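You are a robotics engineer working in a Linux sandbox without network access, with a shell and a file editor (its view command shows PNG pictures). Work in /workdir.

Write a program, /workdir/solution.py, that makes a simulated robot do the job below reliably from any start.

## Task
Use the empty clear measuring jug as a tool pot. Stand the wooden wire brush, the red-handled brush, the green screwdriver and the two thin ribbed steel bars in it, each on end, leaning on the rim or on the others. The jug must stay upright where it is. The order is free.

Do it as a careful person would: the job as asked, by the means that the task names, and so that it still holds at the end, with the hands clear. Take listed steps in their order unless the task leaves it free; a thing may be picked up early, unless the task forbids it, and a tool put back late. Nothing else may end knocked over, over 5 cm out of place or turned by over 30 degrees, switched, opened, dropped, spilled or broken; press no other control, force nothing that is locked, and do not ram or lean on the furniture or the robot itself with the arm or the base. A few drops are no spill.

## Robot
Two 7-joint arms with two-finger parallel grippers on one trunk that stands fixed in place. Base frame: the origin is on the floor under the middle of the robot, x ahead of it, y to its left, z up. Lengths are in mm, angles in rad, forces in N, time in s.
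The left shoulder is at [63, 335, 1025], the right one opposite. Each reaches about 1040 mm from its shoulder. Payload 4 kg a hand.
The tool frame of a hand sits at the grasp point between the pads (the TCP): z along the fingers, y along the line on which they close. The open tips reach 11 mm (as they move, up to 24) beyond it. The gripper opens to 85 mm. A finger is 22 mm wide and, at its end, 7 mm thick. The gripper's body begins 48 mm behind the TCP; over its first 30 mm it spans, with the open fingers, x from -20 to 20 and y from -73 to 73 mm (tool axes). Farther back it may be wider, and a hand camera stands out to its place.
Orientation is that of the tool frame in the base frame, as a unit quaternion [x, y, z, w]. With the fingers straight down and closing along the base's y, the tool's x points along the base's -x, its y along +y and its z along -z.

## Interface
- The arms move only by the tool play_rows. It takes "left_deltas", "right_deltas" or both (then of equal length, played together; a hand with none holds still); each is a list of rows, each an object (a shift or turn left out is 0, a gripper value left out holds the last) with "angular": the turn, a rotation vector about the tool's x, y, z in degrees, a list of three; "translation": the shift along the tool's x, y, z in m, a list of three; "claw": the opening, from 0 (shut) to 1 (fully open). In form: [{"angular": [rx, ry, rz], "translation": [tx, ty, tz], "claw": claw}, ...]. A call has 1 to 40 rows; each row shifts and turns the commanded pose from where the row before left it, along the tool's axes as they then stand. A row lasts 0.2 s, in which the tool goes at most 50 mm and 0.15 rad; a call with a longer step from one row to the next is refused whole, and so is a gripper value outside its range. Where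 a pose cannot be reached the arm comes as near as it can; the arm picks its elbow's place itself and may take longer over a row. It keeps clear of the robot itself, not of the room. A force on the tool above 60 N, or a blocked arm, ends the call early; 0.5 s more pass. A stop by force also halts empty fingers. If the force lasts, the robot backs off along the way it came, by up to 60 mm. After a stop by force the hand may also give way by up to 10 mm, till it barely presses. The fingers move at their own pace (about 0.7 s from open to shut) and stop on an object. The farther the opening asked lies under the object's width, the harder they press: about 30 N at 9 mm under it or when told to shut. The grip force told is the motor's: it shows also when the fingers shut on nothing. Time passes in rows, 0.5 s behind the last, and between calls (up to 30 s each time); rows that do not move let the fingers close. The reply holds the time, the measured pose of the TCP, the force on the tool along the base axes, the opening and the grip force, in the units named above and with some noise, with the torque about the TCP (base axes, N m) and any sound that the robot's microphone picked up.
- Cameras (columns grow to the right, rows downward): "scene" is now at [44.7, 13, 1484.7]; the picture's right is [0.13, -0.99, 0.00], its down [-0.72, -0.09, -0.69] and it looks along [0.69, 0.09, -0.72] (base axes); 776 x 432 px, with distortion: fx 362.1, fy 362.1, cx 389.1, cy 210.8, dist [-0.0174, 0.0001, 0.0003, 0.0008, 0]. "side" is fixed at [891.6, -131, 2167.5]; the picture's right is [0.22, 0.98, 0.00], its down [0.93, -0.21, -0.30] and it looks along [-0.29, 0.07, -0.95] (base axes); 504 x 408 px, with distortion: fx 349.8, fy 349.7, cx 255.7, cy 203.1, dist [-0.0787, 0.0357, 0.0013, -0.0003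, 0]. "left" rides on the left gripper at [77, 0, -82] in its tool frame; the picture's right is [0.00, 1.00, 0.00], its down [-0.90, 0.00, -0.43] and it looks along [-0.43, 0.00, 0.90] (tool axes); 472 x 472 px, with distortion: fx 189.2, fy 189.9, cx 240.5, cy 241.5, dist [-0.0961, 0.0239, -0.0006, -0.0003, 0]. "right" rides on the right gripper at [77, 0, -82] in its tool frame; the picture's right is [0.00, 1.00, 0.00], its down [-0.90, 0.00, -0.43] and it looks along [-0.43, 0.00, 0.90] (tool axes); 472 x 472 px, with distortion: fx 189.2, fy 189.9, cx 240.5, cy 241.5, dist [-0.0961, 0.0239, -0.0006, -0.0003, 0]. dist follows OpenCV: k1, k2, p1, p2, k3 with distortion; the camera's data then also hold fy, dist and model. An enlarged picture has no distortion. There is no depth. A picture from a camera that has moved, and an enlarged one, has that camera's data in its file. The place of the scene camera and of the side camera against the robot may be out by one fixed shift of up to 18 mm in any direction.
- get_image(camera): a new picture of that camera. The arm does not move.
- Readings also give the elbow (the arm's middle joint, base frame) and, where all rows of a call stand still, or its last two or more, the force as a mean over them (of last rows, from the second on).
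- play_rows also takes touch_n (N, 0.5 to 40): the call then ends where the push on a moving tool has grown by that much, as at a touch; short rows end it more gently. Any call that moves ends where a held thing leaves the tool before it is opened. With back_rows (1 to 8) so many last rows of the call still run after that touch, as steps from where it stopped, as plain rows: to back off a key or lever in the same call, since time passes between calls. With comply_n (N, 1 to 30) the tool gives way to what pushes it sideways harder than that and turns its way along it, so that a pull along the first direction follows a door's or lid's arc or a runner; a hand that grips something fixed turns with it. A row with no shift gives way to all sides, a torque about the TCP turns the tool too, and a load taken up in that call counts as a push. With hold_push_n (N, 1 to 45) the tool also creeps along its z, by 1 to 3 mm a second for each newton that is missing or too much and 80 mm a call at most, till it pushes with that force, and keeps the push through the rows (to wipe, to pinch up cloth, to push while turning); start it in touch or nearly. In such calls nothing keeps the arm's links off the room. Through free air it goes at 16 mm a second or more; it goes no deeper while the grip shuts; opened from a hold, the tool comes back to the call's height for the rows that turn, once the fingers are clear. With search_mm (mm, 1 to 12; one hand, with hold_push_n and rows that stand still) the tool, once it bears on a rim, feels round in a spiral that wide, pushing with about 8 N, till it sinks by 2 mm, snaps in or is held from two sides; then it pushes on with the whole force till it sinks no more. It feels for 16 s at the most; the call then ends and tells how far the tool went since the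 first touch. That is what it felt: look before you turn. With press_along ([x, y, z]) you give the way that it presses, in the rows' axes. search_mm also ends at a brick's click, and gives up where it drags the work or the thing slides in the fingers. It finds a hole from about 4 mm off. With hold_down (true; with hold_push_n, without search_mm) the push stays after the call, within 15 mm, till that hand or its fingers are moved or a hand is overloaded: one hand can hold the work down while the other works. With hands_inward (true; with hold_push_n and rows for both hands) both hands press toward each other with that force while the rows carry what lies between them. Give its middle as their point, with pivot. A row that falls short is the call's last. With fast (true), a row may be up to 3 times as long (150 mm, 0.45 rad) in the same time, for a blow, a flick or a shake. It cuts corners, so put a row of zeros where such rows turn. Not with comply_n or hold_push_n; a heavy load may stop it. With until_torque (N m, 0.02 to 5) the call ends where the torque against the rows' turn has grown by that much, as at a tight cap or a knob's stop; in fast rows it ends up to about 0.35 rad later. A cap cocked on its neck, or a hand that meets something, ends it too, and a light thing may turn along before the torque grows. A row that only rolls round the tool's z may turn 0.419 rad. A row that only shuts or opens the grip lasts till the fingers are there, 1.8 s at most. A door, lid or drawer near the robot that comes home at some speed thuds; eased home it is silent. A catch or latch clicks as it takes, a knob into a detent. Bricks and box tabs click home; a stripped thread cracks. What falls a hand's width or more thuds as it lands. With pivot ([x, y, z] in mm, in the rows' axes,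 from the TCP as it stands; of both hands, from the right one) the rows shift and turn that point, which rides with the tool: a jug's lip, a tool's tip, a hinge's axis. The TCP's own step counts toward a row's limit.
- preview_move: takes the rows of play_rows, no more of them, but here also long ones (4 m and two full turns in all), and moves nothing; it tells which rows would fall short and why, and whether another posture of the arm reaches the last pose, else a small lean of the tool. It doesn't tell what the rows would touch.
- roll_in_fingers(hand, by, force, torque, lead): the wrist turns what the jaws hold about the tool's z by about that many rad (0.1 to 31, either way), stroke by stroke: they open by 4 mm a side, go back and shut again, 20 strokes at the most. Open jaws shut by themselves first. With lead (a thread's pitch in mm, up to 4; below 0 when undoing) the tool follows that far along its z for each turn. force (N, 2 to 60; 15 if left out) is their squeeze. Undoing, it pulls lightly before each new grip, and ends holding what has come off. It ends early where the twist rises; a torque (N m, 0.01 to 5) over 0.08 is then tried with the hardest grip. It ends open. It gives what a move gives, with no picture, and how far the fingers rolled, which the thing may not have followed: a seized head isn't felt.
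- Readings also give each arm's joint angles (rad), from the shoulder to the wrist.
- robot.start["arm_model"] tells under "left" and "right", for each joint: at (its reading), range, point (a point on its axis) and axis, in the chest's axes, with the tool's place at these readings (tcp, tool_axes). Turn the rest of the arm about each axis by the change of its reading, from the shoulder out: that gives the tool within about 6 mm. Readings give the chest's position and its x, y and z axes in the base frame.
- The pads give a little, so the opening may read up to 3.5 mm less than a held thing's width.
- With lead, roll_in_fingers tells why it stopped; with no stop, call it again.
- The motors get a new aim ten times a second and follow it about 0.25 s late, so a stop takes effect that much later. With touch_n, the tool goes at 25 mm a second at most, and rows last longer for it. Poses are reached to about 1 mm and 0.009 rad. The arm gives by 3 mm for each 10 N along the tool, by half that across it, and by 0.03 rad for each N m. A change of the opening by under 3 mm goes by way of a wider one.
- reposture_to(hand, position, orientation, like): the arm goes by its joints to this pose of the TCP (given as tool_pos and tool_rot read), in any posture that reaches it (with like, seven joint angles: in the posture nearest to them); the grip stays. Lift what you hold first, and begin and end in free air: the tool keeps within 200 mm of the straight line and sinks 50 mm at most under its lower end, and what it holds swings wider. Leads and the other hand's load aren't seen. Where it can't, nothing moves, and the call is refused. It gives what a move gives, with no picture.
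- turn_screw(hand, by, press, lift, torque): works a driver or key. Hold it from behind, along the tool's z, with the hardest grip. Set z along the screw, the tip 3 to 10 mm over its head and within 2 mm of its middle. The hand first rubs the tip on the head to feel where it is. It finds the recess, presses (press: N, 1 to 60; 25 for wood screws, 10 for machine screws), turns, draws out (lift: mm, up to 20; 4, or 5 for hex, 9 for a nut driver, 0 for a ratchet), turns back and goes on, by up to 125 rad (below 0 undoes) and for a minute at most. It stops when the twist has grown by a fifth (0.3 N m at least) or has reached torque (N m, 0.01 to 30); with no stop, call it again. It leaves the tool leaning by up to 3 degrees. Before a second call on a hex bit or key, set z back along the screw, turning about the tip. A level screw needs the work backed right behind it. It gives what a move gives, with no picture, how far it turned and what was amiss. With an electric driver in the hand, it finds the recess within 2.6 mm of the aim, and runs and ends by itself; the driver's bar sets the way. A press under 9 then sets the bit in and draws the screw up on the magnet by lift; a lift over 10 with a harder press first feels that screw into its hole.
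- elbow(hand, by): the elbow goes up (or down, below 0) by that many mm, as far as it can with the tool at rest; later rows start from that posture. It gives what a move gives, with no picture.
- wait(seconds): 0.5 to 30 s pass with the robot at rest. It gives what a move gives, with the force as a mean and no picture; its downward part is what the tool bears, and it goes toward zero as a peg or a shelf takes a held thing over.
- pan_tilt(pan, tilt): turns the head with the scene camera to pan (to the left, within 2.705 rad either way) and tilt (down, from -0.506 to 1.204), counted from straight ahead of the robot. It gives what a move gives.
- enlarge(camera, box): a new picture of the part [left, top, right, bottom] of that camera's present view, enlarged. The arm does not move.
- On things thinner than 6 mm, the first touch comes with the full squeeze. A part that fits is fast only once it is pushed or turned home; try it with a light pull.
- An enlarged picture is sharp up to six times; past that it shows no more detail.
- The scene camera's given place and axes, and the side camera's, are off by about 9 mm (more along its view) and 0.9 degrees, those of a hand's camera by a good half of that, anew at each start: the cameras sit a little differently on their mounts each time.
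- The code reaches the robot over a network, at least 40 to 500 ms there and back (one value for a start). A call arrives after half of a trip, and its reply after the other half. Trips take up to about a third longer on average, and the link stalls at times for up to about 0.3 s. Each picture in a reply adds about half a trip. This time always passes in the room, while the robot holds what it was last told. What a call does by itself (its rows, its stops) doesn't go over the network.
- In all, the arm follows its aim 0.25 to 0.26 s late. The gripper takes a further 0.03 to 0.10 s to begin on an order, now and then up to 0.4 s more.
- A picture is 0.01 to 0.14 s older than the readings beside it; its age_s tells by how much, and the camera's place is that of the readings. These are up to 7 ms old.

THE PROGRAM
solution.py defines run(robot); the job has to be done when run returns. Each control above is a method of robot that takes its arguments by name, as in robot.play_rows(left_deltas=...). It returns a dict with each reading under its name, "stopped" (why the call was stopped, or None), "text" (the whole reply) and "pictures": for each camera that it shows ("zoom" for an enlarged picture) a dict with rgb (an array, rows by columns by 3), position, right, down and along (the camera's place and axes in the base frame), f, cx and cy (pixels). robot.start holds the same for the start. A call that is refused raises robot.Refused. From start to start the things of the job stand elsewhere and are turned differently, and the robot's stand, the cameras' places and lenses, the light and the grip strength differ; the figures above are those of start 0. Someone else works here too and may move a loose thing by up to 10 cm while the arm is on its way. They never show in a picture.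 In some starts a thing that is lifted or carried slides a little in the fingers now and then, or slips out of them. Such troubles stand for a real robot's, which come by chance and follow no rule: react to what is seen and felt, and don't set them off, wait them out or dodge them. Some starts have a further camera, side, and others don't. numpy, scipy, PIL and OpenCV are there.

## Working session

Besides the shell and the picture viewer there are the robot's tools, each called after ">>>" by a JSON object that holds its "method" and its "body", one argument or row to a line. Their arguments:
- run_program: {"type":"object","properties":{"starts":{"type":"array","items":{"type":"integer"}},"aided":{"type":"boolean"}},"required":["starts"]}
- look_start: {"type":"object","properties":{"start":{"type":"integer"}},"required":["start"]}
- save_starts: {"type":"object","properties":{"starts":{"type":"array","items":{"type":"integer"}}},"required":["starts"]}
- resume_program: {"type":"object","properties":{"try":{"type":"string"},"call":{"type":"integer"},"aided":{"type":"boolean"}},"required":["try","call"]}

Start 0 reads:
time: 0.0
left_tool_pos: [343.8, 152.4, 1236.2]
left_tool_rot: [0.0, 1.0, 0.0, 0.0]
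left_contact_force: [-0.5, 0.4, -0.1]
left_ft_torque: [0.01, -0.03, -0.01]
left_width: 85.2
left_gripper_force: 0.1
left_joint angles: [0.527, 0.091, -0.033, 1.152, 0.003, 1.901, 2.583]
left_elbow: [91.9, 313.9, 1444.0]
right_tool_pos: [324.9, -558.8, 1236.0]
right_tool_rot: [0.0, 1.0, 0.0, 0.0]
right_contact_force: [0.3, 0.7, -0.1]
right_ft_torque: [-0.01, 0.0, -0.01]
right_width: 85.1
right_gripper_force: 0.0
right_joint angles: [-0.49, 0.122, 0.279, 1.117, -0.035, 1.906, -2.386]
right_elbow: [104.7, -363.1, 1440.7]
chest position: [0.0, 0.1, 1024.9]
chest axes: [[1.0, 0.0, 0.0], [0.0, 1.0, 0.0], [0.0, 0.0, 1.0]]
head pan, tilt: [0.129, 0.808]
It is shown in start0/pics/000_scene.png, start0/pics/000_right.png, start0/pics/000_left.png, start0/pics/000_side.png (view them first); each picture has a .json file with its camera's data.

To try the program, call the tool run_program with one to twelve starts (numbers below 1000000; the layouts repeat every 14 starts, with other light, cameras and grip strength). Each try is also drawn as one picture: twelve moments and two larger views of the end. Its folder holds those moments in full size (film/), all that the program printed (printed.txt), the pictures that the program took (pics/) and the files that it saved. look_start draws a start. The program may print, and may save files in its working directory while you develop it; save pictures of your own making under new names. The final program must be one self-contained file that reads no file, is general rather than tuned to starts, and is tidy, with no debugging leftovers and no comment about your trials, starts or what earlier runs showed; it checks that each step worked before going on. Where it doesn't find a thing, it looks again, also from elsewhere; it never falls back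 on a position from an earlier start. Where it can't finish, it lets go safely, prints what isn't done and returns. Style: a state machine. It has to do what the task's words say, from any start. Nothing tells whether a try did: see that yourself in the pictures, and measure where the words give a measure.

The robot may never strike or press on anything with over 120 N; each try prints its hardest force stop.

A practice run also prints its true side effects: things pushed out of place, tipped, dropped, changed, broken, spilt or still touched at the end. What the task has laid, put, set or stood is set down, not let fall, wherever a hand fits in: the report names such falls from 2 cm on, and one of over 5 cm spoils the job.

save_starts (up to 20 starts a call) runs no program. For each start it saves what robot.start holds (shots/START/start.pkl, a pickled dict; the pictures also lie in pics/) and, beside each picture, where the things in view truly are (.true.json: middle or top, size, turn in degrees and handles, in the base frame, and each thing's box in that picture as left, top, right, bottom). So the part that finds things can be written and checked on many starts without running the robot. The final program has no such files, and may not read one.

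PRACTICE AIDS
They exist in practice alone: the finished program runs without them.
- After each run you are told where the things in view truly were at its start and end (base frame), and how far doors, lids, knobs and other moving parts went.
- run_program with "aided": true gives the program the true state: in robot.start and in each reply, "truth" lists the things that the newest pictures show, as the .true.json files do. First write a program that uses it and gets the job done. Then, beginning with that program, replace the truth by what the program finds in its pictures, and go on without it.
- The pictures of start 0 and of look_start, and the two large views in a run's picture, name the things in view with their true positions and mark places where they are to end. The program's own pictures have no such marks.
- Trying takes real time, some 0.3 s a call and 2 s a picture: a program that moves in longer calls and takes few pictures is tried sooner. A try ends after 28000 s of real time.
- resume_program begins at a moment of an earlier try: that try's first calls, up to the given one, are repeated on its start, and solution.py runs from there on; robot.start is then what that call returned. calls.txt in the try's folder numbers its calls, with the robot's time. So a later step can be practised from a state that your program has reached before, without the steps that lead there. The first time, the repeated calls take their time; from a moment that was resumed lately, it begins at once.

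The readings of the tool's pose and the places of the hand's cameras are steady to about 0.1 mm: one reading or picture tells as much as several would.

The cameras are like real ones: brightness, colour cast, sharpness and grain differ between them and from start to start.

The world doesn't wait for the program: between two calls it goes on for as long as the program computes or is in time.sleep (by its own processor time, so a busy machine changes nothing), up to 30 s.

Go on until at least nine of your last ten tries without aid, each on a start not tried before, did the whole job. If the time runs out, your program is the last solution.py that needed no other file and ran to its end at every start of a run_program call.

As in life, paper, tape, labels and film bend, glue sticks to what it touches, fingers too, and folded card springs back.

```bash
cd /workdir; ls -laR . | head -50; cat start0/pics/*.json; nproc; free -g; python -V; pip list 2>/dev/null
```

```text
.:
total 16
drwxr-xr-x  4 agent agent 4096 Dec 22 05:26 .
drwxr-xr-x 22 root  root  4096 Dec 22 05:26 ..
drwxr-xr-x  2 agent agent 4096 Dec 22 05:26 pics
drwxr-xr-x  3 agent agent 4096 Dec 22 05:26 start0

./pics:
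total 8
drwxr-xr-x 2 agent agent 4096 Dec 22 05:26 .
drwxr-xr-x 4 agent agent 4096 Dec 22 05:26 ..

./start0:
total 12
drwxr-xr-x 3 agent agent 4096 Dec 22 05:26 .
drwxr-xr-x 4 agent agent 4096 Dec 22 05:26 ..
drwxr-xr-x 2 agent agent 4096 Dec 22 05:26 pics

./start0/pics:
total 1288
drwxr-xr-x 2 agent agent   4096 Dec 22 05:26 .
drwxr-xr-x 3 agent agent   4096 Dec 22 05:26 ..
-rw-r--r-- 1 agent agent    272 Jan  1  1970 000_left.json
-rw-r--r-- 1 agent agent 277105 Jan  1  1970 000_left.png
-rw-r--r-- 1 agent agent    274 Jan  1  1970 000_right.json
-rw-r--r-- 1 agent agent 275099 Jan  1  1970 000_right.png
-rw-r--r-- 1 agent agent    271 Jan  1  1970 000_scene.json
-rw-r--r-- 1 agent agent 424675 Jan  1  1970 000_scene.png
-rw-r--r-- 1 agent agent    275 Jan  1  1970 000_side.json
-rw-r--r-- 1 agent agent 311068 Jan  1  1970 000_side.png
{"position": [267.8, 153.1, 1318.0], "right": [0.001, 1.0, 0.0012], "down": [0.9021, -0.0014, 0.4316], "along": [0.4316, 0.0006, -0.9021], "f": 189.2, "cx": 240.5, "cy": 241.5, "fy": 189.9, "dist": [-0.0961, 0.0239, -0.0006, -0.0003, 0], "model": "radial", "age_s": 0.027}{"position": [248.1, -557.9, 1318.7], "right": [0.0011, 1.0, 0.0014], "down": [0.9021, -0.0016, 0.4316], "along": [0.4316, 0.0008, -0.9021], "f": 189.2, "cx": 240.5, "cy": 241.5, "fy": 189.9, "dist": [-0.0961, 0.0239, -0.0006, -0.0003, 0], "model": "radial", "age_s": 0.025}{"position": [44.7, 13.0, 1484.7], "right": [0.1281, -0.9918, 0.0], "down": [-0.7171, -0.0927, -0.6908], "along": [0.6851, 0.0885, -0.723], "f": 362.1, "cx": 389.1, "cy": 210.8, "fy": 362.1, "dist": [-0.0174, 0.0001, 0.0003, 0.0008, 0], "model": "radial", "age_s": 0.042}{"position": [891.6, -131.0, 2167.5], "right": [0.2206, 0.9754, 0.0], "down": [0.9312, -0.2106, -0.2974], "along": [-0.2901, 0.0656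, -0.9547], "f": 349.8, "cx": 255.7, "cy": 203.1, "fy": 349.7, "dist": [-0.0787, 0.0357, 0.0013, -0.0003, 0], "model": "radial", "age_s": 0.079}2
               total        used        free      shared  buff/cache   available
Mem:               3           0           3           0           0           3
Swap:              0           0           0
Python 3.13.15
```

View /workdir/start0/pics/000_scene.png

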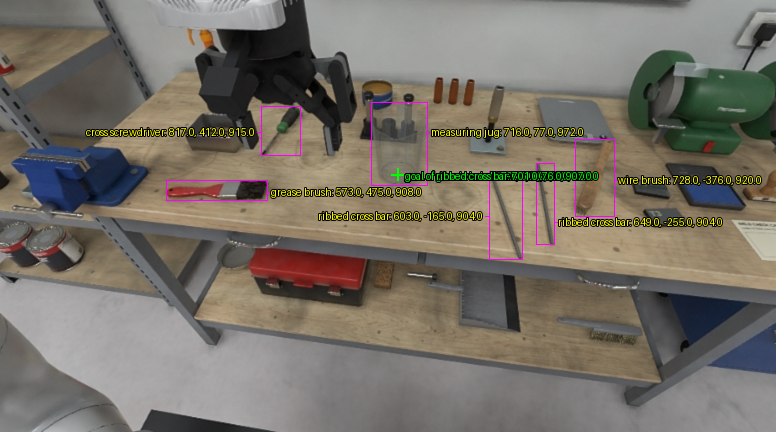

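View /workdir/start0/pics/000_right.png

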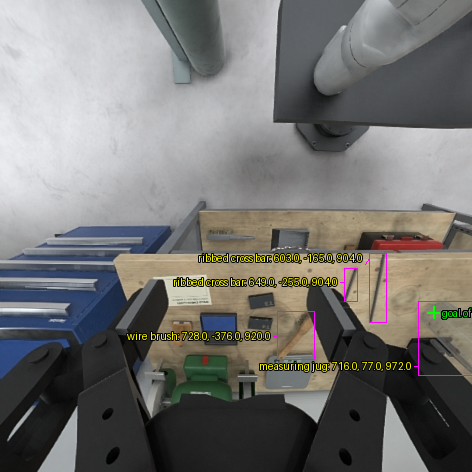

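View /workdir/start0/pics/000_left.png

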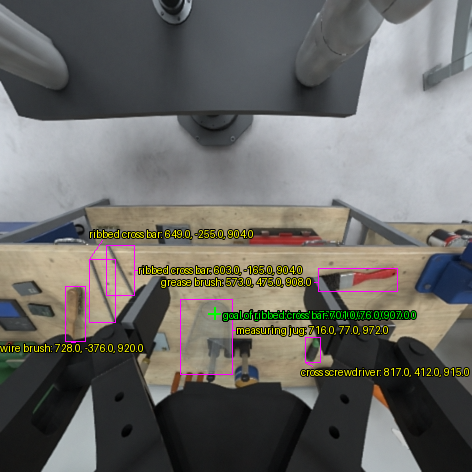

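View /workdir/start0/pics/000_side.png

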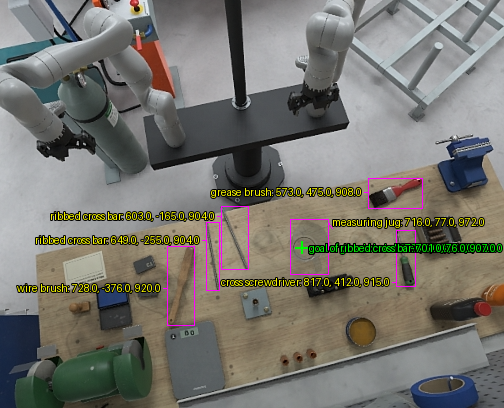

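>>> {"method": "save_starts", "body": {
  "starts": [0,1,2,3,4,5,6,7,8,9,10,11,12,13,14,15,16,17,18,19]
}}

```text
shots/0: start.pkl, pics/000_scene.true.json, pics/000_right.true.json, pics/000_left.true.json, pics/000_side.true.json
shots/1: start.pkl, pics/000_scene.true.json, pics/000_right.true.json, pics/000_left.true.json, pics/000_side.true.json
shots/2: start.pkl, pics/000_scene.true.json, pics/000_right.true.json, pics/000_left.true.json, pics/000_side.true.json
shots/3: start.pkl, pics/000_scene.true.json, pics/000_right.true.json, pics/000_left.true.json, pics/000_side.true.json
shots/4: start.pkl, pics/000_scene.true.json, pics/000_right.true.json, pics/000_left.true.json, pics/000_side.true.json
shots/5: start.pkl, pics/000_scene.true.json, pics/000_right.true.json, pics/000_left.true.json, pics/000_side.true.json
shots/6: start.pkl, pics/000_scene.true.json, pics/000_right.true.json, pics/000_left.true.json, pics/000_side.true.json
shots/7: start.pkl, pics/000_scene.true.json, pics/000_right.true.json, pics/000_left.true.json, pics/000_side.true.json
shots/8: start.pkl, pics/000_scene.true.json, pics/000_right.true.json, pics/000_left.true.json, pics/000_side.true.json
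shots/9: start.pkl, pics/000_scene.true.json, pics/000_right.true.json, pics/000_left.true.json, pics/000_side.true.json
shots/10: start.pkl, pics/000_scene.true.json, pics/000_right.true.json, pics/000_left.true.json, pics/000_side.true.json
shots/11: start.pkl, pics/000_scene.true.json, pics/000_right.true.json, pics/000_left.true.json, pics/000_side.true.json
shots/12: start.pkl, pics/000_scene.true.json, pics/000_right.true.json, pics/000_left.true.json, pics/000_side.true.json
shots/13: start.pkl, pics/000_scene.true.json, pics/000_right.true.json, pics/000_left.true.json, pics/000_side.true.json
shots/14: start.pkl, pics/000_scene.true.json, pics/000_right.true.json, pics/000_left.true.json, pics/000_side.true.json
shots/15: start.pkl, pics/000_scene.true.json, pics/000_right.true.json, pics/000_left.true.json, pics/000_side.true.json
shots/16: start.pkl, pics/000_scene.true.json, pics/000_right.true.json, pics/000_left.true.json, pics/000_side.true.json
shots/17: start.pkl, pics/000_scene.true.json, pics/000_right.true.json, pics/000_left.true.json, pics/000_side.true.json
shots/18: start.pkl, pics/000_scene.true.json, pics/000_right.true.json, pics/000_left.true.json, pics/000_side.true.json
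shots/19: start.pkl, pics/000_scene.true.json, pics/000_right.true.json, pics/000_left.true.json, pics/000_side.true.json
```

```bash
cd /workdir; cat > tool_overview.py <<'E'
import pickle,json,glob,numpy as np,cv2
for i in range(20):
    s=pickle.load(open(f'shots/{i}/start.pkl','rb'))
    th={}
    for f in glob.glob(f'shots/{i}/pics/*.true.json'):
        for t in json.load(open(f))['things']:
            th[(t['name'],tuple(t['centre']))]=t
    print('START',i,list(s['pictures']),s['chest position'],s['left_tool_pos'],s['right_tool_pos'],s['head pan, tilt'],s['pictures']['scene']['position'],s['pictures']['scene']['f'],s['pictures']['scene']['rgb'].shape,s['pictures']['left']['f'],s['pictures']['left']['rgb'].shape)
    for k in sorted(th):
        t=th[k];print('   ',t['name'],t['centre'],t['size'],t['yaw'],t['tilt'],t['foot_top_z'],t.get('handles'))
E
python tool_overview.py
python - <<'E'
import pickle,numpy as np,cv2
for g in range(4):
    ims=[]
    for i in range(g*4,g*4+4):
        s=pickle.load(open(f'/workdir/shots/{i}/start.pkl','rb'))
        im=cv2.resize(s['pictures']['scene']['rgb'][...,::-1],(932,518),interpolation=cv2.INTER_CUBIC)
        cv2.putText(im,str(i),(5,25),0,1,(0,0,255),2)
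        ims.append(im)
    cv2.imwrite(f'/workdir/pics/ov{g}.png',np.vstack([np.hstack(ims[:2]),np.hstack(ims[2:])]))
E
```

```text
START 0 ['scene', 'right', 'left', 'side'] [0.0, 0.1, 1024.9] [343.8, 152.4, 1236.2] [324.9, -558.8, 1236.0] [0.129, 0.808] [  44.7   13.  1484.7] 362.1 (432, 776, 3) 189.2 (472, 472, 3)
    cross screwdriver [817.0, 412.0, 915.0] [204.0, 34.0, 31.0] 173.0 0 [900.0, 931.0] [[873.0, 405.0, 915.0]]
    grease brush [573.0, 475.0, 908.0] [220.0, 51.0, 17.0] -80.0 0 [900.0, 917.0] [[562.0, 538.0, 908.0]]
    measuring jug [716.0, 77.0, 972.0] [173.0, 120.0, 145.0] 2.0 0 [900.0, 1045.0] [[796.0, 80.0, 980.0]]
    ribbed cross bar [603.0, -165.0, 904.0] [250.0, 7.0, 7.0] 10.0 0 [900.0, 907.0] None
    ribbed cross bar [649.0, -255.0, 904.0] [250.0, 7.0, 7.0] 178.0 0 [900.0, 907.0] None
    wire brush [728.0, -376.0, 920.0] [266.0, 30.0, 40.0] 155.0 0 [900.0, 940.0] [[797.0, -408.0, 933.0]]
START 1 ['scene', 'right', 'left', 'side'] [-0.0, -0.0, 1024.8] [343.1, 154.1, 1236.1] [354.3, -126.5, 1236.1] [0.124, 0.738] [  49.3   13.2 1491.9] 294.3 (432, 776, 3) 189.2 (472, 472, 3)
    cross screwdriver [810.0, 248.0, 915.0] [204.0, 34.0, 31.0] 4.0 0 [900.0, 931.0] [[754.0, 244.0, 915.0]]
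    grease brush [616.0, 473.0, 908.0] [220.0, 51.0, 17.0] 102.0 0 [900.0, 917.0] [[630.0, 410.0, 908.0]]
    measuring jug [572.0, 6.0, 972.0] [173.0, 120.0, 145.0] 140.0 0 [900.0, 1045.0] [[510.0, 57.0, 980.0]]
    ribbed cross bar [656.0, -158.0, 904.0] [250.0, 7.0, 7.0] 170.0 0 [900.0, 907.0] None
    ribbed cross bar [697.0, -234.0, 904.0] [250.0, 7.0, 7.0] 168.0 0 [900.0, 907.0] None
    wire brush [657.0, -339.0, 920.0] [266.0, 30.0, 40.0] -161.0 0 [900.0, 940.0] [[729.0, -314.0, 933.0]]
START 2 ['scene', 'right', 'left', 'side'] [-0.0, 0.0, 1024.7] [359.7, 110.4, 1236.0] [343.1, -154.3, 1235.9] [-0.087, 0.709] [  51.7   -9.5 1495.2] 306.1 (432, 776, 3) 189.2 (472, 472, 3)
    cross screwdriver [710.0, 276.0, 915.0] [204.0, 34.0, 31.0] 165.0 0 [900.0, 931.0] [[765.0, 261.0, 915.0]]
    grease brush [681.0, 442.0, 908.0] [220.0, 51.0, 17.0] -62.0 0 [900.0, 917.0] [[650.0, 499.0, 908.0]]
    measuring jug [713.0, 125.0, 972.0] [173.0, 120.0, 145.0] 170.0 0 [900.0, 1045.0] [[633.0, 138.0, 980.0]]
    ribbed cross bar [677.0, -109.0, 904.0] [250.0, 7.0, 7.0] 175.0 0 [900.0, 907.0] None
    ribbed cross bar [754.0, -309.0, 904.0] [250.0, 7.0, 7.0] 121.0 0 [900.0, 907.0] None
    wire brush [589.0, -485.0, 920.0] [266.0, 30.0, 40.0] -79.0 0 [900.0, 940.0] [[574.0, -410.0, 933.0]]
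START 3 ['scene', 'right', 'left', 'side'] [0.2, 0.1, 1024.8] [347.8, 143.0, 1235.9] [349.3, -139.8, 1236.0] [0.084, 0.569] [  58.8    9.5 1510.8] 329.5 (432, 776, 3) 189.2 (472, 472, 3)
    cross screwdriver [813.0, 310.0, 915.0] [204.0, 34.0, 31.0] 93.0 0 [900.0, 931.0] [[816.0, 254.0, 915.0]]
    grease brush [694.0, 316.0, 908.0] [220.0, 51.0, 17.0] 84.0 0 [900.0, 917.0] [[688.0, 252.0, 908.0]]
    measuring jug [696.0, 44.0, 972.0] [173.0, 120.0, 145.0] 35.0 0 [900.0, 1045.0] [[761.0, 91.0, 980.0]]
    ribbed cross bar [668.0, -114.0, 904.0] [250.0, 7.0, 7.0] -163.0 0 [900.0, 907.0] None
    ribbed cross bar [721.0, -390.0, 904.0] [250.0, 7.0, 7.0] -177.0 0 [900.0, 907.0] None
    wire brush [669.0, -465.0, 920.0] [266.0, 30.0, 40.0] -178.0 0 [900.0, 940.0] [[745.0, -462.0, 933.0]]
START 4 ['scene', 'right', 'left', 'side'] [0.2, -0.1, 1024.6] [357.5, 117.1, 1236.2] [296.0, -588.8, 1236.0] [0.086, 0.719] [  50.9    9.1 1494. ] 360.8 (432, 776, 3) 189.2 (472, 472, 3)
    cross screwdriver [605.0, 8.0, 915.0] [204.0, 34.0, 31.0] -101.0 0 [900.0, 931.0] [[616.0, 63.0, 915.0]]
    grease brush [682.0, 349.0, 908.0] [220.0, 51.0, 17.0] -23.0 0 [900.0, 917.0] [[623.0, 374.0, 908.0]]
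    measuring jug [785.0, -27.0, 972.0] [173.0, 120.0, 145.0] -101.0 0 [900.0, 1045.0] [[770.0, -106.0, 980.0]]
    ribbed cross bar [638.0, -271.0, 904.0] [250.0, 7.0, 7.0] 170.0 0 [900.0, 907.0] None
    ribbed cross bar [680.0, 3.0, 904.0] [250.0, 7.0, 7.0] -94.0 0 [900.0, 907.0] None
    wire brush [651.0, -405.0, 920.0] [266.0, 30.0, 40.0] 165.0 0 [900.0, 940.0] [[724.0, -425.0, 933.0]]
START 5 ['scene', 'right', 'left', 'side'] [-0.1, -0.1, 1024.9] [362.9, 99.0, 1263.2] [333.7, -173.5, 1236.0] [-0.182, 0.634] [  54.3  -20.3 1503.4] 374.9 (432, 776, 3) 189.2 (472, 472, 3)
    cross screwdriver [821.0, 279.0, 915.0] [204.0, 34.0, 31.0] 137.0 0 [900.0, 931.0] [[862.0, 240.0, 915.0]]
    grease brush [584.0, 255.0, 908.0] [220.0, 51.0, 17.0] 94.0 0 [900.0, 917.0] [[589.0, 191.0, 908.0]]
    measuring jug [663.0, 1.0, 972.0] [173.0, 120.0, 145.0] 124.0 0 [900.0, 1045.0] [[618.0, 68.0, 980.0]]
    ribbed cross bar [700.0, -120.0, 904.0] [250.0, 7.0, 7.0] 0.0 0 [900.0, 907.0] None
    ribbed cross bar [738.0, -168.0, 904.0] [250.0, 7.0, 7.0] 168.0 0 [900.0, 907.0] None
    wire brush [665.0, -380.0, 920.0] [266.0, 30.0, 40.0] -2.0 0 [900.0, 940.0] [[589.0, -377.0, 933.0]]
START 6 ['scene', 'right', 'left', 'side'] [0.0, 0.1, 1024.8] [348.0, 143.0, 1236.0] [333.1, -175.0, 1235.9] [0.005, 0.737] [5.0200e+01 5.0000e-01 1.4922e+03] 364.6 (432, 776, 3) 189.2 (472, 472, 3)
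    cross screwdriver [553.0, 224.0, 915.0] [204.0, 34.0, 31.0] 80.0 0 [900.0, 931.0] [[543.0, 168.0, 915.0]]
    grease brush [717.0, 319.0, 908.0] [220.0, 51.0, 17.0] -18.0 0 [900.0, 917.0] [[656.0, 339.0, 908.0]]
    measuring jug [729.0, 6.0, 972.0] [173.0, 120.0, 145.0] -4.0 0 [900.0, 1045.0] [[809.0, 1.0, 980.0]]
    ribbed cross bar [625.0, -370.0, 904.0] [250.0, 7.0, 7.0] 153.0 0 [900.0, 907.0] None
    ribbed cross bar [650.0, -120.0, 904.0] [250.0, 7.0, 7.0] 0.0 0 [900.0, 907.0] None
    wire brush [652.0, -175.0, 920.0] [266.0, 30.0, 40.0] 176.0 0 [900.0, 940.0] [[728.0, -181.0, 933.0]]
START 7 ['scene', 'right', 'left', 'side'] [-0.1, -0.0, 1024.7] [358.9, 113.3, 1236.0] [344.7, -150.4, 1266.2] [-0.003, 0.716] [ 5.1600e+01 -4.0000e-01  1.4945e+03] 355.4 (432, 776, 3) 189.2 (472, 472, 3)
    cross screwdriver [869.0, 280.0, 915.0] [204.0, 34.0, 31.0] 52.0 0 [900.0, 931.0] [[834.0, 235.0, 915.0]]
    grease brush [651.0, 369.0, 908.0] [220.0, 51.0, 17.0] 77.0 0 [900.0, 917.0] [[637.0, 306.0, 908.0]]
    measuring jug [694.0, 84.0, 972.0] [173.0, 120.0, 145.0] 95.0 0 [900.0, 1045.0] [[686.0, 164.0, 980.0]]
    ribbed cross bar [641.0, -107.0, 904.0] [250.0, 7.0, 7.0] 14.0 0 [900.0, 907.0] None
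    ribbed cross bar [672.0, -232.0, 904.0] [250.0, 7.0, 7.0] 10.0 0 [900.0, 907.0] None
    wire brush [722.0, -362.0, 920.0] [266.0, 30.0, 40.0] 166.0 0 [900.0, 940.0] [[796.0, -380.0, 933.0]]
START 8 ['scene', 'right', 'left', 'side'] [-0.0, 0.0, 1024.7] [350.1, 137.9, 1236.0] [294.6, -589.8, 1236.0] [-0.197, 0.794] [  44.4  -20.  1486.1] 340.7 (432, 776, 3) 189.2 (472, 472, 3)
    cross screwdriver [703.0, 151.0, 915.0] [204.0, 34.0, 31.0] -13.0 0 [900.0, 931.0] [[648.0, 163.0, 915.0]]
    grease brush [842.0, 309.0, 908.0] [220.0, 51.0, 17.0] 169.0 0 [900.0, 917.0] [[905.0, 296.0, 908.0]]
    measuring jug [744.0, -7.0, 972.0] [173.0, 120.0, 145.0] 81.0 0 [900.0, 1045.0] [[757.0, 73.0, 980.0]]
    ribbed cross bar [656.0, -147.0, 904.0] [250.0, 7.0, 7.0] -172.0 0 [900.0, 907.0] None
    ribbed cross bar [832.0, -258.0, 904.0] [250.0, 7.0, 7.0] 170.0 0 [900.0, 907.0] None
    wire brush [750.0, -414.0, 920.0] [266.0, 30.0, 40.0] 171.0 0 [900.0, 940.0] [[825.0, -426.0, 933.0]]
START 9 ['scene', 'right', 'left', 'side'] [-0.0, -0.0, 1024.8] [332.9, 175.3, 1236.1] [317.0, -568.0, 1236.4] [-0.103, 0.52] [  60.6  -12.1 1516.4] 292.1 (432, 776, 3) 189.2 (472, 472, 3)
    cross screwdriver [725.0, 196.0, 915.0] [204.0, 34.0, 31.0] -26.0 0 [900.0, 931.0] [[674.0, 221.0, 915.0]]
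    grease brush [703.0, 457.0, 908.0] [220.0, 51.0, 17.0] 48.0 0 [900.0, 917.0] [[660.0, 409.0, 908.0]]
    measuring jug [785.0, 50.0, 972.0] [173.0, 120.0, 145.0] 0.0 0 [900.0, 1045.0] [[865.0, 50.0, 980.0]]
    ribbed cross bar [651.0, -184.0, 904.0] [250.0, 7.0, 7.0] 86.0 0 [900.0, 907.0] None
    ribbed cross bar [816.0, -140.0, 904.0] [250.0, 7.0, 7.0] -149.0 0 [900.0, 907.0] None
    wire brush [807.0, -369.0, 920.0] [266.0, 30.0, 40.0] 30.0 0 [900.0, 940.0] [[741.0, -407.0, 933.0]]
START 10 ['scene', 'right', 'left', 'side'] [-0.0, -0.2, 1024.8] [363.2, 98.0, 1236.1] [309.5, -213.9, 1235.9] [-0.202, 0.705] [  50.   -21.8 1495.5] 359.1 (432, 776, 3) 189.2 (472, 472, 3)
    cross screwdriver [626.0, 169.0, 915.0] [204.0, 34.0, 31.0] 5.0 0 [900.0, 931.0] [[570.0, 164.0, 915.0]]
    grease brush [840.0, 321.0, 908.0] [220.0, 51.0, 17.0] 9.0 0 [900.0, 917.0] [[776.0, 311.0, 908.0]]
    measuring jug [621.0, -118.0, 972.0] [173.0, 120.0, 145.0] -14.0 0 [900.0, 1045.0] [[699.0, -138.0, 980.0]]
    ribbed cross bar [727.0, -264.0, 904.0] [250.0, 7.0, 7.0] -179.0 0 [900.0, 907.0] None
    ribbed cross bar [749.0, -418.0, 904.0] [250.0, 7.0, 7.0] 8.0 0 [900.0, 907.0] None
    wire brush [759.0, -321.0, 920.0] [266.0, 30.0, 40.0] 176.0 0 [900.0, 940.0] [[835.0, -326.0, 933.0]]
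START 11 ['scene', 'right', 'left', 'side'] [0.0, 0.1, 1024.9] [335.7, 170.1, 1236.1] [362.9, -98.9, 1236.2] [0.182, 0.695] [  51.    19.6 1496.8] 353.6 (432, 776, 3) 189.2 (472, 472, 3)
    cross screwdriver [837.0, 354.0, 915.0] [204.0, 34.0, 31.0] 156.0 0 [900.0, 931.0] [[889.0, 331.0, 915.0]]
    grease brush [706.0, 553.0, 908.0] [220.0, 51.0, 17.0] -101.0 0 [900.0, 917.0] [[718.0, 616.0, 908.0]]
    measuring jug [680.0, 149.0, 972.0] [173.0, 120.0, 145.0] 146.0 0 [900.0, 1045.0] [[613.0, 193.0, 980.0]]
    ribbed cross bar [728.0, -235.0, 904.0] [250.0, 7.0, 7.0] 14.0 0 [900.0, 907.0] None
    ribbed cross bar [729.0, 14.0, 904.0] [250.0, 7.0, 7.0] -4.0 0 [900.0, 907.0] None
    wire brush [736.0, -381.0, 920.0] [266.0, 30.0, 40.0] 169.0 0 [900.0, 940.0] [[811.0, -395.0, 933.0]]
START 12 ['scene', 'right', 'left', 'side'] [-0.0, -0.0, 1024.9] [339.8, 161.6, 1236.0] [311.2, -573.8, 1236.1] [-0.091, 0.815] [  44.6   -9.1 1484. ] 362.2 (432, 776, 3) 189.2 (472, 472, 3)
    cross screwdriver [907.0, 257.0, 915.0] [204.0, 34.0, 31.0] 174.0 0 [900.0, 931.0] [[963.0, 251.0, 915.0]]
    grease brush [861.0, 424.0, 908.0] [220.0, 51.0, 17.0] -176.0 0 [900.0, 917.0] [[925.0, 429.0, 908.0]]
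    measuring jug [750.0, 54.0, 972.0] [173.0, 120.0, 145.0] 68.0 0 [900.0, 1045.0] [[780.0, 128.0, 980.0]]
    ribbed cross bar [635.0, -67.0, 904.0] [250.0, 7.0, 7.0] -85.0 0 [900.0, 907.0] None
    ribbed cross bar [751.0, -329.0, 904.0] [250.0, 7.0, 7.0] 169.0 0 [900.0, 907.0] None
    wire brush [783.0, -401.0, 920.0] [266.0, 30.0, 40.0] 1.0 0 [900.0, 940.0] [[707.0, -403.0, 933.0]]
START 13 ['scene', 'right', 'left', 'side'] [0.2, 0.2, 1024.9] [345.1, 149.9, 1235.8] [313.5, -571.1, 1236.0] [0.033, 0.74] [  49.9    3.7 1491.8] 317.5 (432, 776, 3) 189.2 (472, 472, 3)
    cross screwdriver [921.0, 260.0, 915.0] [204.0, 34.0, 31.0] -63.0 0 [900.0, 931.0] [[896.0, 311.0, 915.0]]
    grease brush [629.0, 487.0, 908.0] [220.0, 51.0, 17.0] -9.0 0 [900.0, 917.0] [[565.0, 497.0, 908.0]]
    measuring jug [620.0, 19.0, 972.0] [173.0, 120.0, 145.0] 101.0 0 [900.0, 1045.0] [[605.0, 98.0, 980.0]]
    ribbed cross bar [660.0, -231.0, 904.0] [250.0, 7.0, 7.0] 150.0 0 [900.0, 907.0] None
    ribbed cross bar [734.0, -126.0, 904.0] [250.0, 7.0, 7.0] -173.0 0 [900.0, 907.0] None
    wire brush [701.0, -440.0, 920.0] [266.0, 30.0, 40.0] 19.0 0 [900.0, 940.0] [[629.0, -464.0, 933.0]]
START 14 ['scene', 'right', 'left', 'side'] [0.0, -0.0, 1024.7] [337.3, 166.7, 1236.2] [324.8, -558.8, 1236.0] [0.15, 0.609] [  56.1   17.  1506.1] 350.4 (432, 776, 3) 189.2 (472, 472, 3)
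    cross screwdriver [817.0, 412.0, 915.0] [204.0, 34.0, 31.0] 173.0 0 [900.0, 931.0] [[873.0, 405.0, 915.0]]
    grease brush [573.0, 475.0, 908.0] [220.0, 51.0, 17.0] -80.0 0 [900.0, 917.0] [[562.0, 538.0, 908.0]]
    measuring jug [716.0, 77.0, 972.0] [173.0, 120.0, 145.0] 2.0 0 [900.0, 1045.0] [[796.0, 80.0, 980.0]]
    ribbed cross bar [603.0, -165.0, 904.0] [250.0, 7.0, 7.0] 10.0 0 [900.0, 907.0] None
    ribbed cross bar [649.0, -255.0, 904.0] [250.0, 7.0, 7.0] 178.0 0 [900.0, 907.0] None
    wire brush [728.0, -376.0, 920.0] [266.0, 30.0, 40.0] 155.0 0 [900.0, 940.0] [[797.0, -408.0, 933.0]]
START 15 ['scene', 'right', 'left', 'side'] [-0.2, 0.1, 1025.0] [357.4, 117.3, 1236.0] [338.5, -164.0, 1236.1] [0.03, 0.836] [  43.5    3.  1481.9] 372.1 (432, 776, 3) 189.2 (472, 472, 3)
    cross screwdriver [810.0, 248.0, 915.0] [204.0, 34.0, 31.0] 4.0 0 [900.0, 931.0] [[754.0, 244.0, 915.0]]
    grease brush [616.0, 473.0, 908.0] [220.0, 51.0, 17.0] 102.0 0 [900.0, 917.0] [[630.0, 410.0, 908.0]]
    measuring jug [572.0, 6.0, 972.0] [173.0, 120.0, 145.0] 140.0 0 [900.0, 1045.0] [[510.0, 57.0, 980.0]]
    ribbed cross bar [656.0, -158.0, 904.0] [250.0, 7.0, 7.0] 170.0 0 [900.0, 907.0] None
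    ribbed cross bar [697.0, -234.0, 904.0] [250.0, 7.0, 7.0] 168.0 0 [900.0, 907.0] None
    wire brush [657.0, -339.0, 920.0] [266.0, 30.0, 40.0] -161.0 0 [900.0, 940.0] [[729.0, -314.0, 933.0]]
START 16 ['scene', 'right', 'left', 'side'] [-0.1, -0.0, 1024.6] [335.1, 170.9, 1236.1] [337.6, -166.1, 1236.0] [-0.138, 0.583] [  57.5  -15.8 1509.1] 285.6 (432, 776, 3) 189.2 (472, 472, 3)
    cross screwdriver [710.0, 276.0, 915.0] [204.0, 34.0, 31.0] 165.0 0 [900.0, 931.0] [[765.0, 261.0, 915.0]]
    grease brush [681.0, 442.0, 908.0] [220.0, 51.0, 17.0] -62.0 0 [900.0, 917.0] [[650.0, 499.0, 908.0]]
    measuring jug [713.0, 125.0, 972.0] [173.0, 120.0, 145.0] 170.0 0 [900.0, 1045.0] [[633.0, 138.0, 980.0]]
    ribbed cross bar [677.0, -109.0, 904.0] [250.0, 7.0, 7.0] 175.0 0 [900.0, 907.0] None
    ribbed cross bar [754.0, -309.0, 904.0] [250.0, 7.0, 7.0] 121.0 0 [900.0, 907.0] None
    wire brush [589.0, -485.0, 920.0] [266.0, 30.0, 40.0] -79.0 0 [900.0, 940.0] [[574.0, -410.0, 933.0]]
START 17 ['scene', 'right', 'left', 'side'] [0.0, 0.1, 1024.8] [359.2, 111.6, 1235.9] [336.6, -168.5, 1262.8] [-0.134, 0.597] [  56.9  -15.3 1507.7] 360.6 (432, 776, 3) 189.2 (472, 472, 3)
    cross screwdriver [813.0, 310.0, 915.0] [204.0, 34.0, 31.0] 93.0 0 [900.0, 931.0] [[816.0, 254.0, 915.0]]
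    grease brush [694.0, 316.0, 908.0] [220.0, 51.0, 17.0] 84.0 0 [900.0, 917.0] [[688.0, 252.0, 908.0]]
    measuring jug [696.0, 44.0, 972.0] [173.0, 120.0, 145.0] 35.0 0 [900.0, 1045.0] [[761.0, 91.0, 980.0]]
    ribbed cross bar [668.0, -114.0, 904.0] [250.0, 7.0, 7.0] -163.0 0 [900.0, 907.0] None
    ribbed cross bar [721.0, -390.0, 904.0] [250.0, 7.0, 7.0] -177.0 0 [900.0, 907.0] None
    wire brush [669.0, -465.0, 920.0] [266.0, 30.0, 40.0] -178.0 0 [900.0, 940.0] [[745.0, -462.0, 933.0]]
START 18 ['scene', 'right', 'left', 'side'] [0.0, 0.2, 1024.5] [349.5, 139.3, 1236.1] [329.4, -181.6, 1236.2] [0.033, 0.653] [  55.1    3.8 1501.4] 312.7 (432, 776, 3) 189.2 (472, 472, 3)
    cross screwdriver [605.0, 8.0, 915.0] [204.0, 34.0, 31.0] -101.0 0 [900.0, 931.0] [[616.0, 63.0, 915.0]]
    grease brush [682.0, 349.0, 908.0] [220.0, 51.0, 17.0] -23.0 0 [900.0, 917.0] [[623.0, 374.0, 908.0]]
    measuring jug [785.0, -27.0, 972.0] [173.0, 120.0, 145.0] -101.0 0 [900.0, 1045.0] [[770.0, -106.0, 980.0]]
    ribbed cross bar [638.0, -271.0, 904.0] [250.0, 7.0, 7.0] 170.0 0 [900.0, 907.0] None
    ribbed cross bar [680.0, 3.0, 904.0] [250.0, 7.0, 7.0] -94.0 0 [900.0, 907.0] None
    wire brush [651.0, -405.0, 920.0] [266.0, 30.0, 40.0] 165.0 0 [900.0, 940.0] [[724.0, -425.0, 933.0]]
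START 19 ['scene', 'right', 'left', 'side'] [0.2, 0.0, 1024.7] [360.2, 108.7, 1236.2] [329.4, -181.5, 1235.9] [0.01, 0.578] [5.8900e+01 1.3000e+00 1.5097e+03] 348.2 (432, 776, 3) 189.2 (472, 472, 3)
    cross screwdriver [821.0, 279.0, 915.0] [204.0, 34.0, 31.0] 137.0 0 [900.0, 931.0] [[862.0, 240.0, 915.0]]
    grease brush [584.0, 255.0, 908.0] [220.0, 51.0, 17.0] 94.0 0 [900.0, 917.0] [[589.0, 191.0, 908.0]]
    measuring jug [663.0, 1.0, 972.0] [173.0, 120.0, 145.0] 124.0 0 [900.0, 1045.0] [[618.0, 68.0, 980.0]]
    ribbed cross bar [700.0, -120.0, 904.0] [250.0, 7.0, 7.0] 0.0 0 [900.0, 907.0] None
    ribbed cross bar [738.0, -168.0, 904.0] [250.0, 7.0, 7.0] 168.0 0 [900.0, 907.0] None
    wire brush [665.0, -380.0, 920.0] [266.0, 30.0, 40.0] -2.0 0 [900.0, 940.0] [[589.0, -377.0, 933.0]]
```

View /workdir/pics/ov0.png

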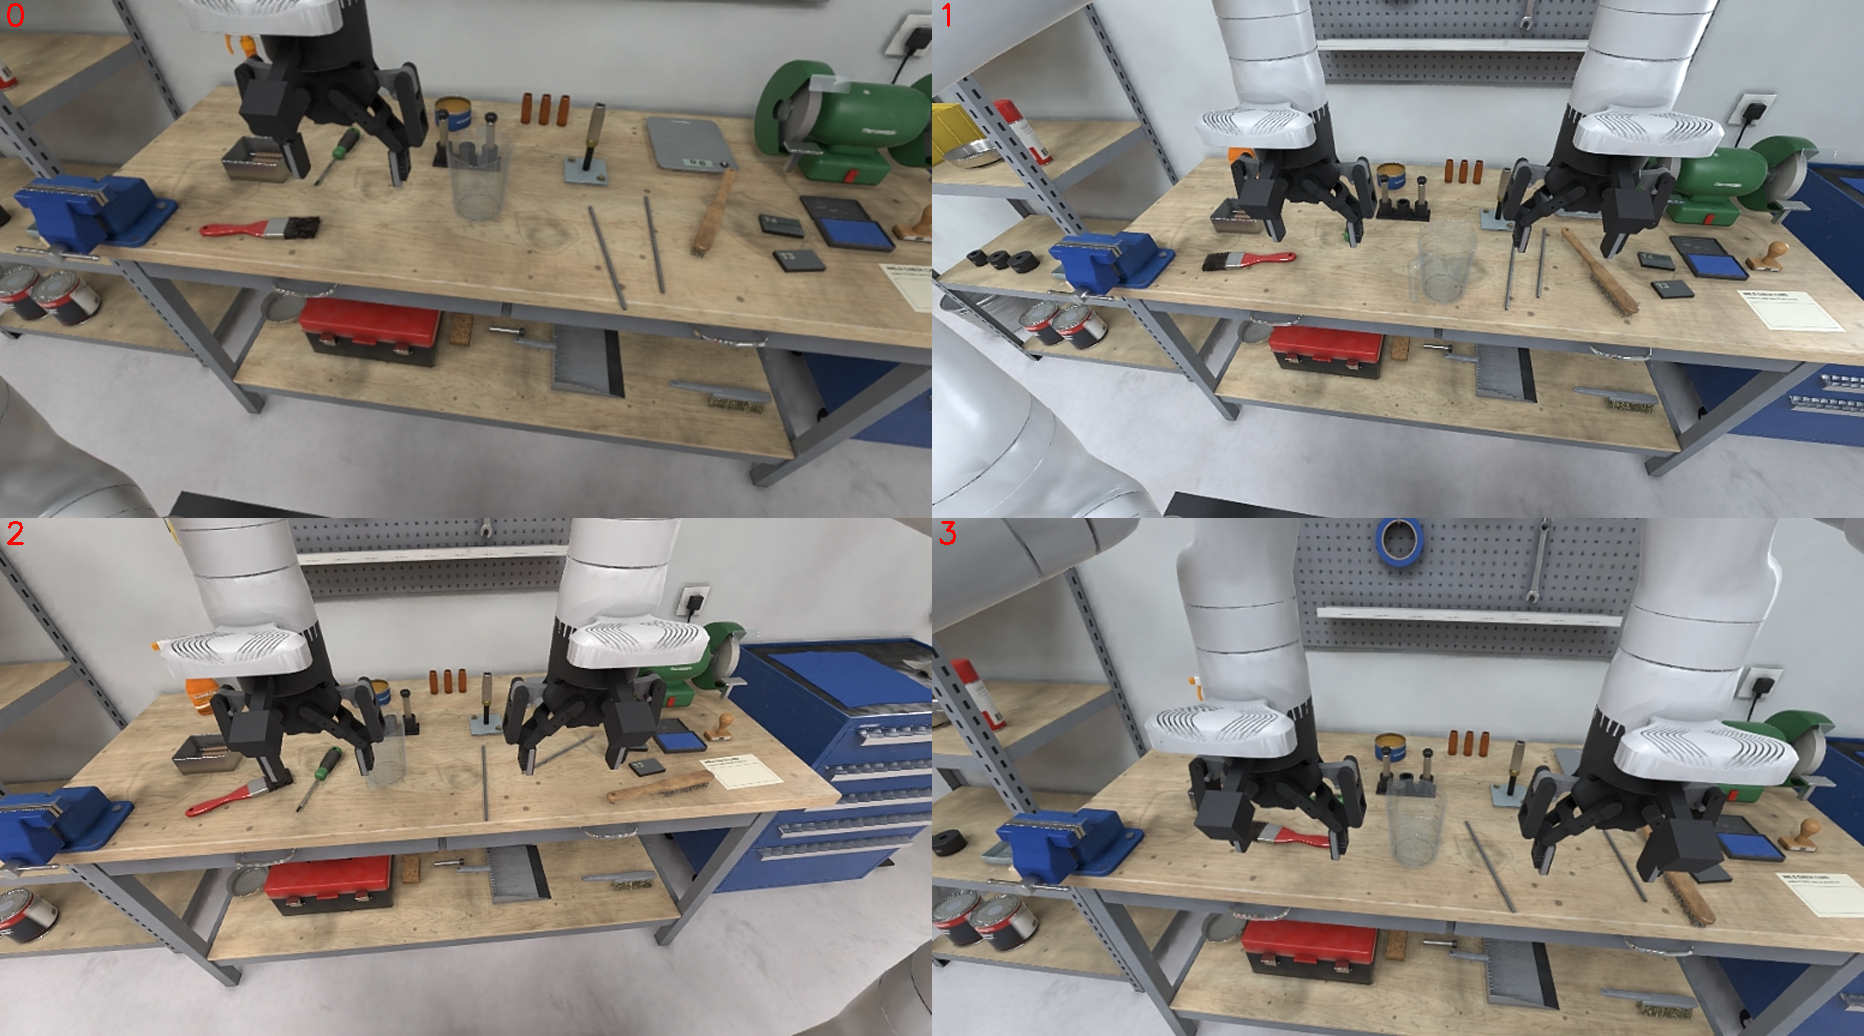

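```bash
mkdir -p /workdir/dev && cd /workdir && mv tool_overview.py dev/ && cat > solution.py <<'E'
import numpy as np, pickle, time, os
from scipy.spatial.transform import Rotation as Rot

def pose(r,h): return np.array(r[h+'_tool_pos'],float), Rot.from_quat(r[h+'_tool_rot']).as_matrix()
def rows_to(p0,R0,p1,R1,step=45,ang=0.14,claw=None):
    rv=Rot.from_matrix(R0.T@R1).as_rotvec()
    n=int(max(1,np.ceil(np.linalg.norm(p1-p0)/step),np.ceil(np.linalg.norm(rv)/ang)))
    rows=[]
    for i in range(n):
        R=R0@Rot.from_rotvec(rv*i/n).as_matrix()
        row={'translation':list(R.T@(p1-p0)/n/1000),'angular':list(np.degrees(rv/n))}
        if claw is not None: row['claw']=claw
        rows.append(row)
    return rows
def handR(az,pitch):
    az,pitch=np.radians(az),np.radians(pitch)
    z=np.array([np.cos(az)*np.cos(pitch),np.sin(az)*np.cos(pitch),-np.sin(pitch)])
    y=np.array([-np.sin(az),np.cos(az),0]); 
    return np.stack([np.cross(y,z),y,z],1)*np.array([-1,-1,1])
def run(robot):
    print(os.getcwd(), [m for m in dir(robot) if not m.startswith('_')])
    r=robot.start
    print(r.get('truth'))
    log=[]
    def go(h,p,R,**k):
        nonlocal r
        rows=rows_to(*pose(r,h),np.array(p,float),R,claw=k.pop('claw',None))
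        pv=robot.preview_move(**{h+'_deltas':rows}); print('PREVIEW',pv)
        for i in range(0,len(rows),40):
            t=time.time()
            r=robot.play_rows(**{h+'_deltas':rows[i:i+40]},**k)
            print(time.time()-t,r['text'],list(r.keys()),list(r['pictures']))
    def pic(c):
        t=time.time();x=robot.get_image(camera=c);log.append(x);print('pic',time.time()-t,x['text'],list(x.keys()))
    def zoom(c,b):
        t=time.time();x=robot.enlarge(camera=c,box=b);log.append(x);print('zoom',time.time()-t,x['text'],{a:(b if a!='rgb' else b.shape) for a,b in x['pictures']['zoom'].items()})
    D=Rot.from_quat([0,1,0,0]).as_matrix()
    go('left',[350,560,1236],D)
    pic('scene')
    zoom('scene',[330,80,480,200])
    zoom('scene',[150,90,350,220])
    zoom('scene',[460,120,660,270])
    def H(az,pitch):
        az,pitch=np.radians(az),np.radians(pitch)
        z=np.array([np.cos(az)*np.cos(pitch),np.sin(az)*np.cos(pitch),-np.sin(pitch)])
        y=np.array([-np.sin(az),np.cos(az),0])
        return np.stack([np.cross(y,z),y,z],1)
    print(H(0,90))
    go('left',[640,100,1200],D)
    pic('left'); zoom('left',[120,120,360,360])
    pic('scene')
    pickle.dump(log,open('log.pkl','wb'))
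E
```

```text
(no output)
```

>>> {"method": "run_program", "body": {
  "starts": [0],
  "aided": true
}}

```text
start 0: the program ran to its end; ended at 10 s after 11 calls; force stops 0; side effects: none; picture: runs/002_start0/film.png
truly, at the start (base frame, mm): wire brush middle [728.0, -376.0, 920.0], turned 155.0 degrees; measuring jug middle [716.0, 77.0, 972.0], turned 2.0 degrees; grease brush middle [573.0, 475.0, 908.0], turned -80.0 degrees; cross screwdriver middle [817.0, 412.0, 915.0], turned 173.0 degrees; ribbed cross bar middle [649.0, -255.0, 904.0], turned 178.0 degrees; ribbed cross bar middle [603.0, -165.0, 904.0], turned 10.0 degrees
truly, at the end (base frame, mm): wire brush middle [728.0, -376.0, 920.0], turned 155.0 degrees; measuring jug middle [716.0, 77.0, 972.0], turned 2.0 degrees; grease brush middle [573.0, 475.0, 908.0], turned -80.0 degrees; cross screwdriver middle [817.0, 412.0, 915.0], turned 173.0 degrees; ribbed cross bar middle [649.0, -255.0, 904.0], turned 178.0 degrees; ribbed cross bar middle [603.0, -165.0, 904.0], turned 10.0 degrees; bending pin middle [848.0, 170.0, 965.0], turned 0.0 degrees; bending pin middle [848.0, 70.0, 965.0], turned 0.0 degrees
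truly, parts that move: vice screw bar turns from 0 (shut) to 200 (open) degrees: -0 at the start, -0 to -0 on the way, -0 at the end; vice jaw slides from 0 (shut) to 80 (open) mm: -0 at the start, -0 to -0 on the way, -0 at the end
907.0]}, {'name': 'ribbed cross bar', 'centre': [603.0, -165.0, 904.0], 'size': [250.0, 7.0, 7.0], 'yaw': 10.0, 'tilt': 0, 'foot_top_z': [900.0, 907.0]}, {'name': 'vice screw bar', 'centre': [433.0, 760.0, 946.0], 'handles': [[431.0, 760.0, 946.0]], 'moves': 'turns', 'axis': [-1.0, 0.0, 0.0], 'pivot': [449.0, 760.0, 946.0], 'now': -0.0, 'shut_open': [0.0, 200.0]}, {'name': 'vice jaw', 'centre': [508.0, 760.0, 970.0], 'moves': 'slides', 'axis': [-1.0, 0.0, 0.0], 'now': -0.0, 'shut_open': [0.0, 80.0]}], 'pictures': {}}
3.6018788814544678 time: 9.4
left_tool_pos: [556.2, 218.5, 1209.4]
left_tool_rot: [-0.001, 1.0, 0.001, 0.002]
left_contact_force: [-0.3, -0.4, 0.0]
left_ft_torque: [0.01, 0.0, 0.0]
left_width: 85.2
left_gripper_force: 0.1
left_joint angles: [3.063, -0.63, 2.276, 0.574, 0.536, 2.058, 2.731]
left_elbow: [302.8, 329.9, 1368.1]
left hand out of reach, approached as far as the arm can: row 9 (row 9: joint 1, 6 at its end (1 is at the shoulder); short by 20.0 mm and 0.0 rad)
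right_tool_pos: [324.9, -558.8, 1236.0]
right_tool_rot: [0.0, 1.0, 0.0, 0.0]
right_contact_force: [0.3, 0.5, -0.1]
right_ft_torque: [-0.01, -0.01, 0.0]
right_width: 85.1
right_gripper_force: 0.0
right_joint angles: [-0.49, 0.122, 0.279, 1.117, -0.035, 1.906, -2.386]
right_elbow: [104.7, -363.1, 1440.7]
left joints allow a turn about the tool's z of: [0.349, -5.76]
chest position: [0.0, 0.1, 1024.9]
chest axes: [[1.0, -0.0001, 0.0], [0.0001, 1.0, 0.0], [0.0, 0.0, 1.0]]
head pan, tilt: [0.129, 0.808] ['stopped', 'text', 'time', 'left_tool_pos', 'left_tool_rot', 'left_contact_force', 'left_ft_torque', 'left_width', 'left_gripper_force', 'left_joint angles', 'left_elbow', 'left hand out of reach, approached as far as the arm can', 'right_tool_pos', 'right_tool_rot', 'right_contact_force', 'right_ft_torque', 'right_width', 'right_gripper_force', 'right_joint angles', 'right_elbow', "left joints allow a turn about the tool's z of", 'chest position', 'chest axes', 'head pan, tilt', 'truth', 'pictures'] []
pic 1.1856927871704102 taken ['stopped', 'text', 'taken', 'truth', 'pictures']
zoom 1.068108320236206 1.83 times; it has an f, cx and cy of its own {'position': array([ 479.6,  218.5, 1291. ]), 'right': array([-0.0013,  1.    ,  0.0022]), 'down': array([9.000e-01, 2.000e-04, 4.358e-01]), 'along': array([ 0.4358,  0.0025, -0.9   ]), 'f': 346.5, 'cx': 236.7, 'cy': 238.5, 'age_s': 0.048, 'rgb': (472, 472, 3)}
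pic 1.4479568004608154 taken ['stopped', 'text', 'taken', 'truth', 'pictures']
```

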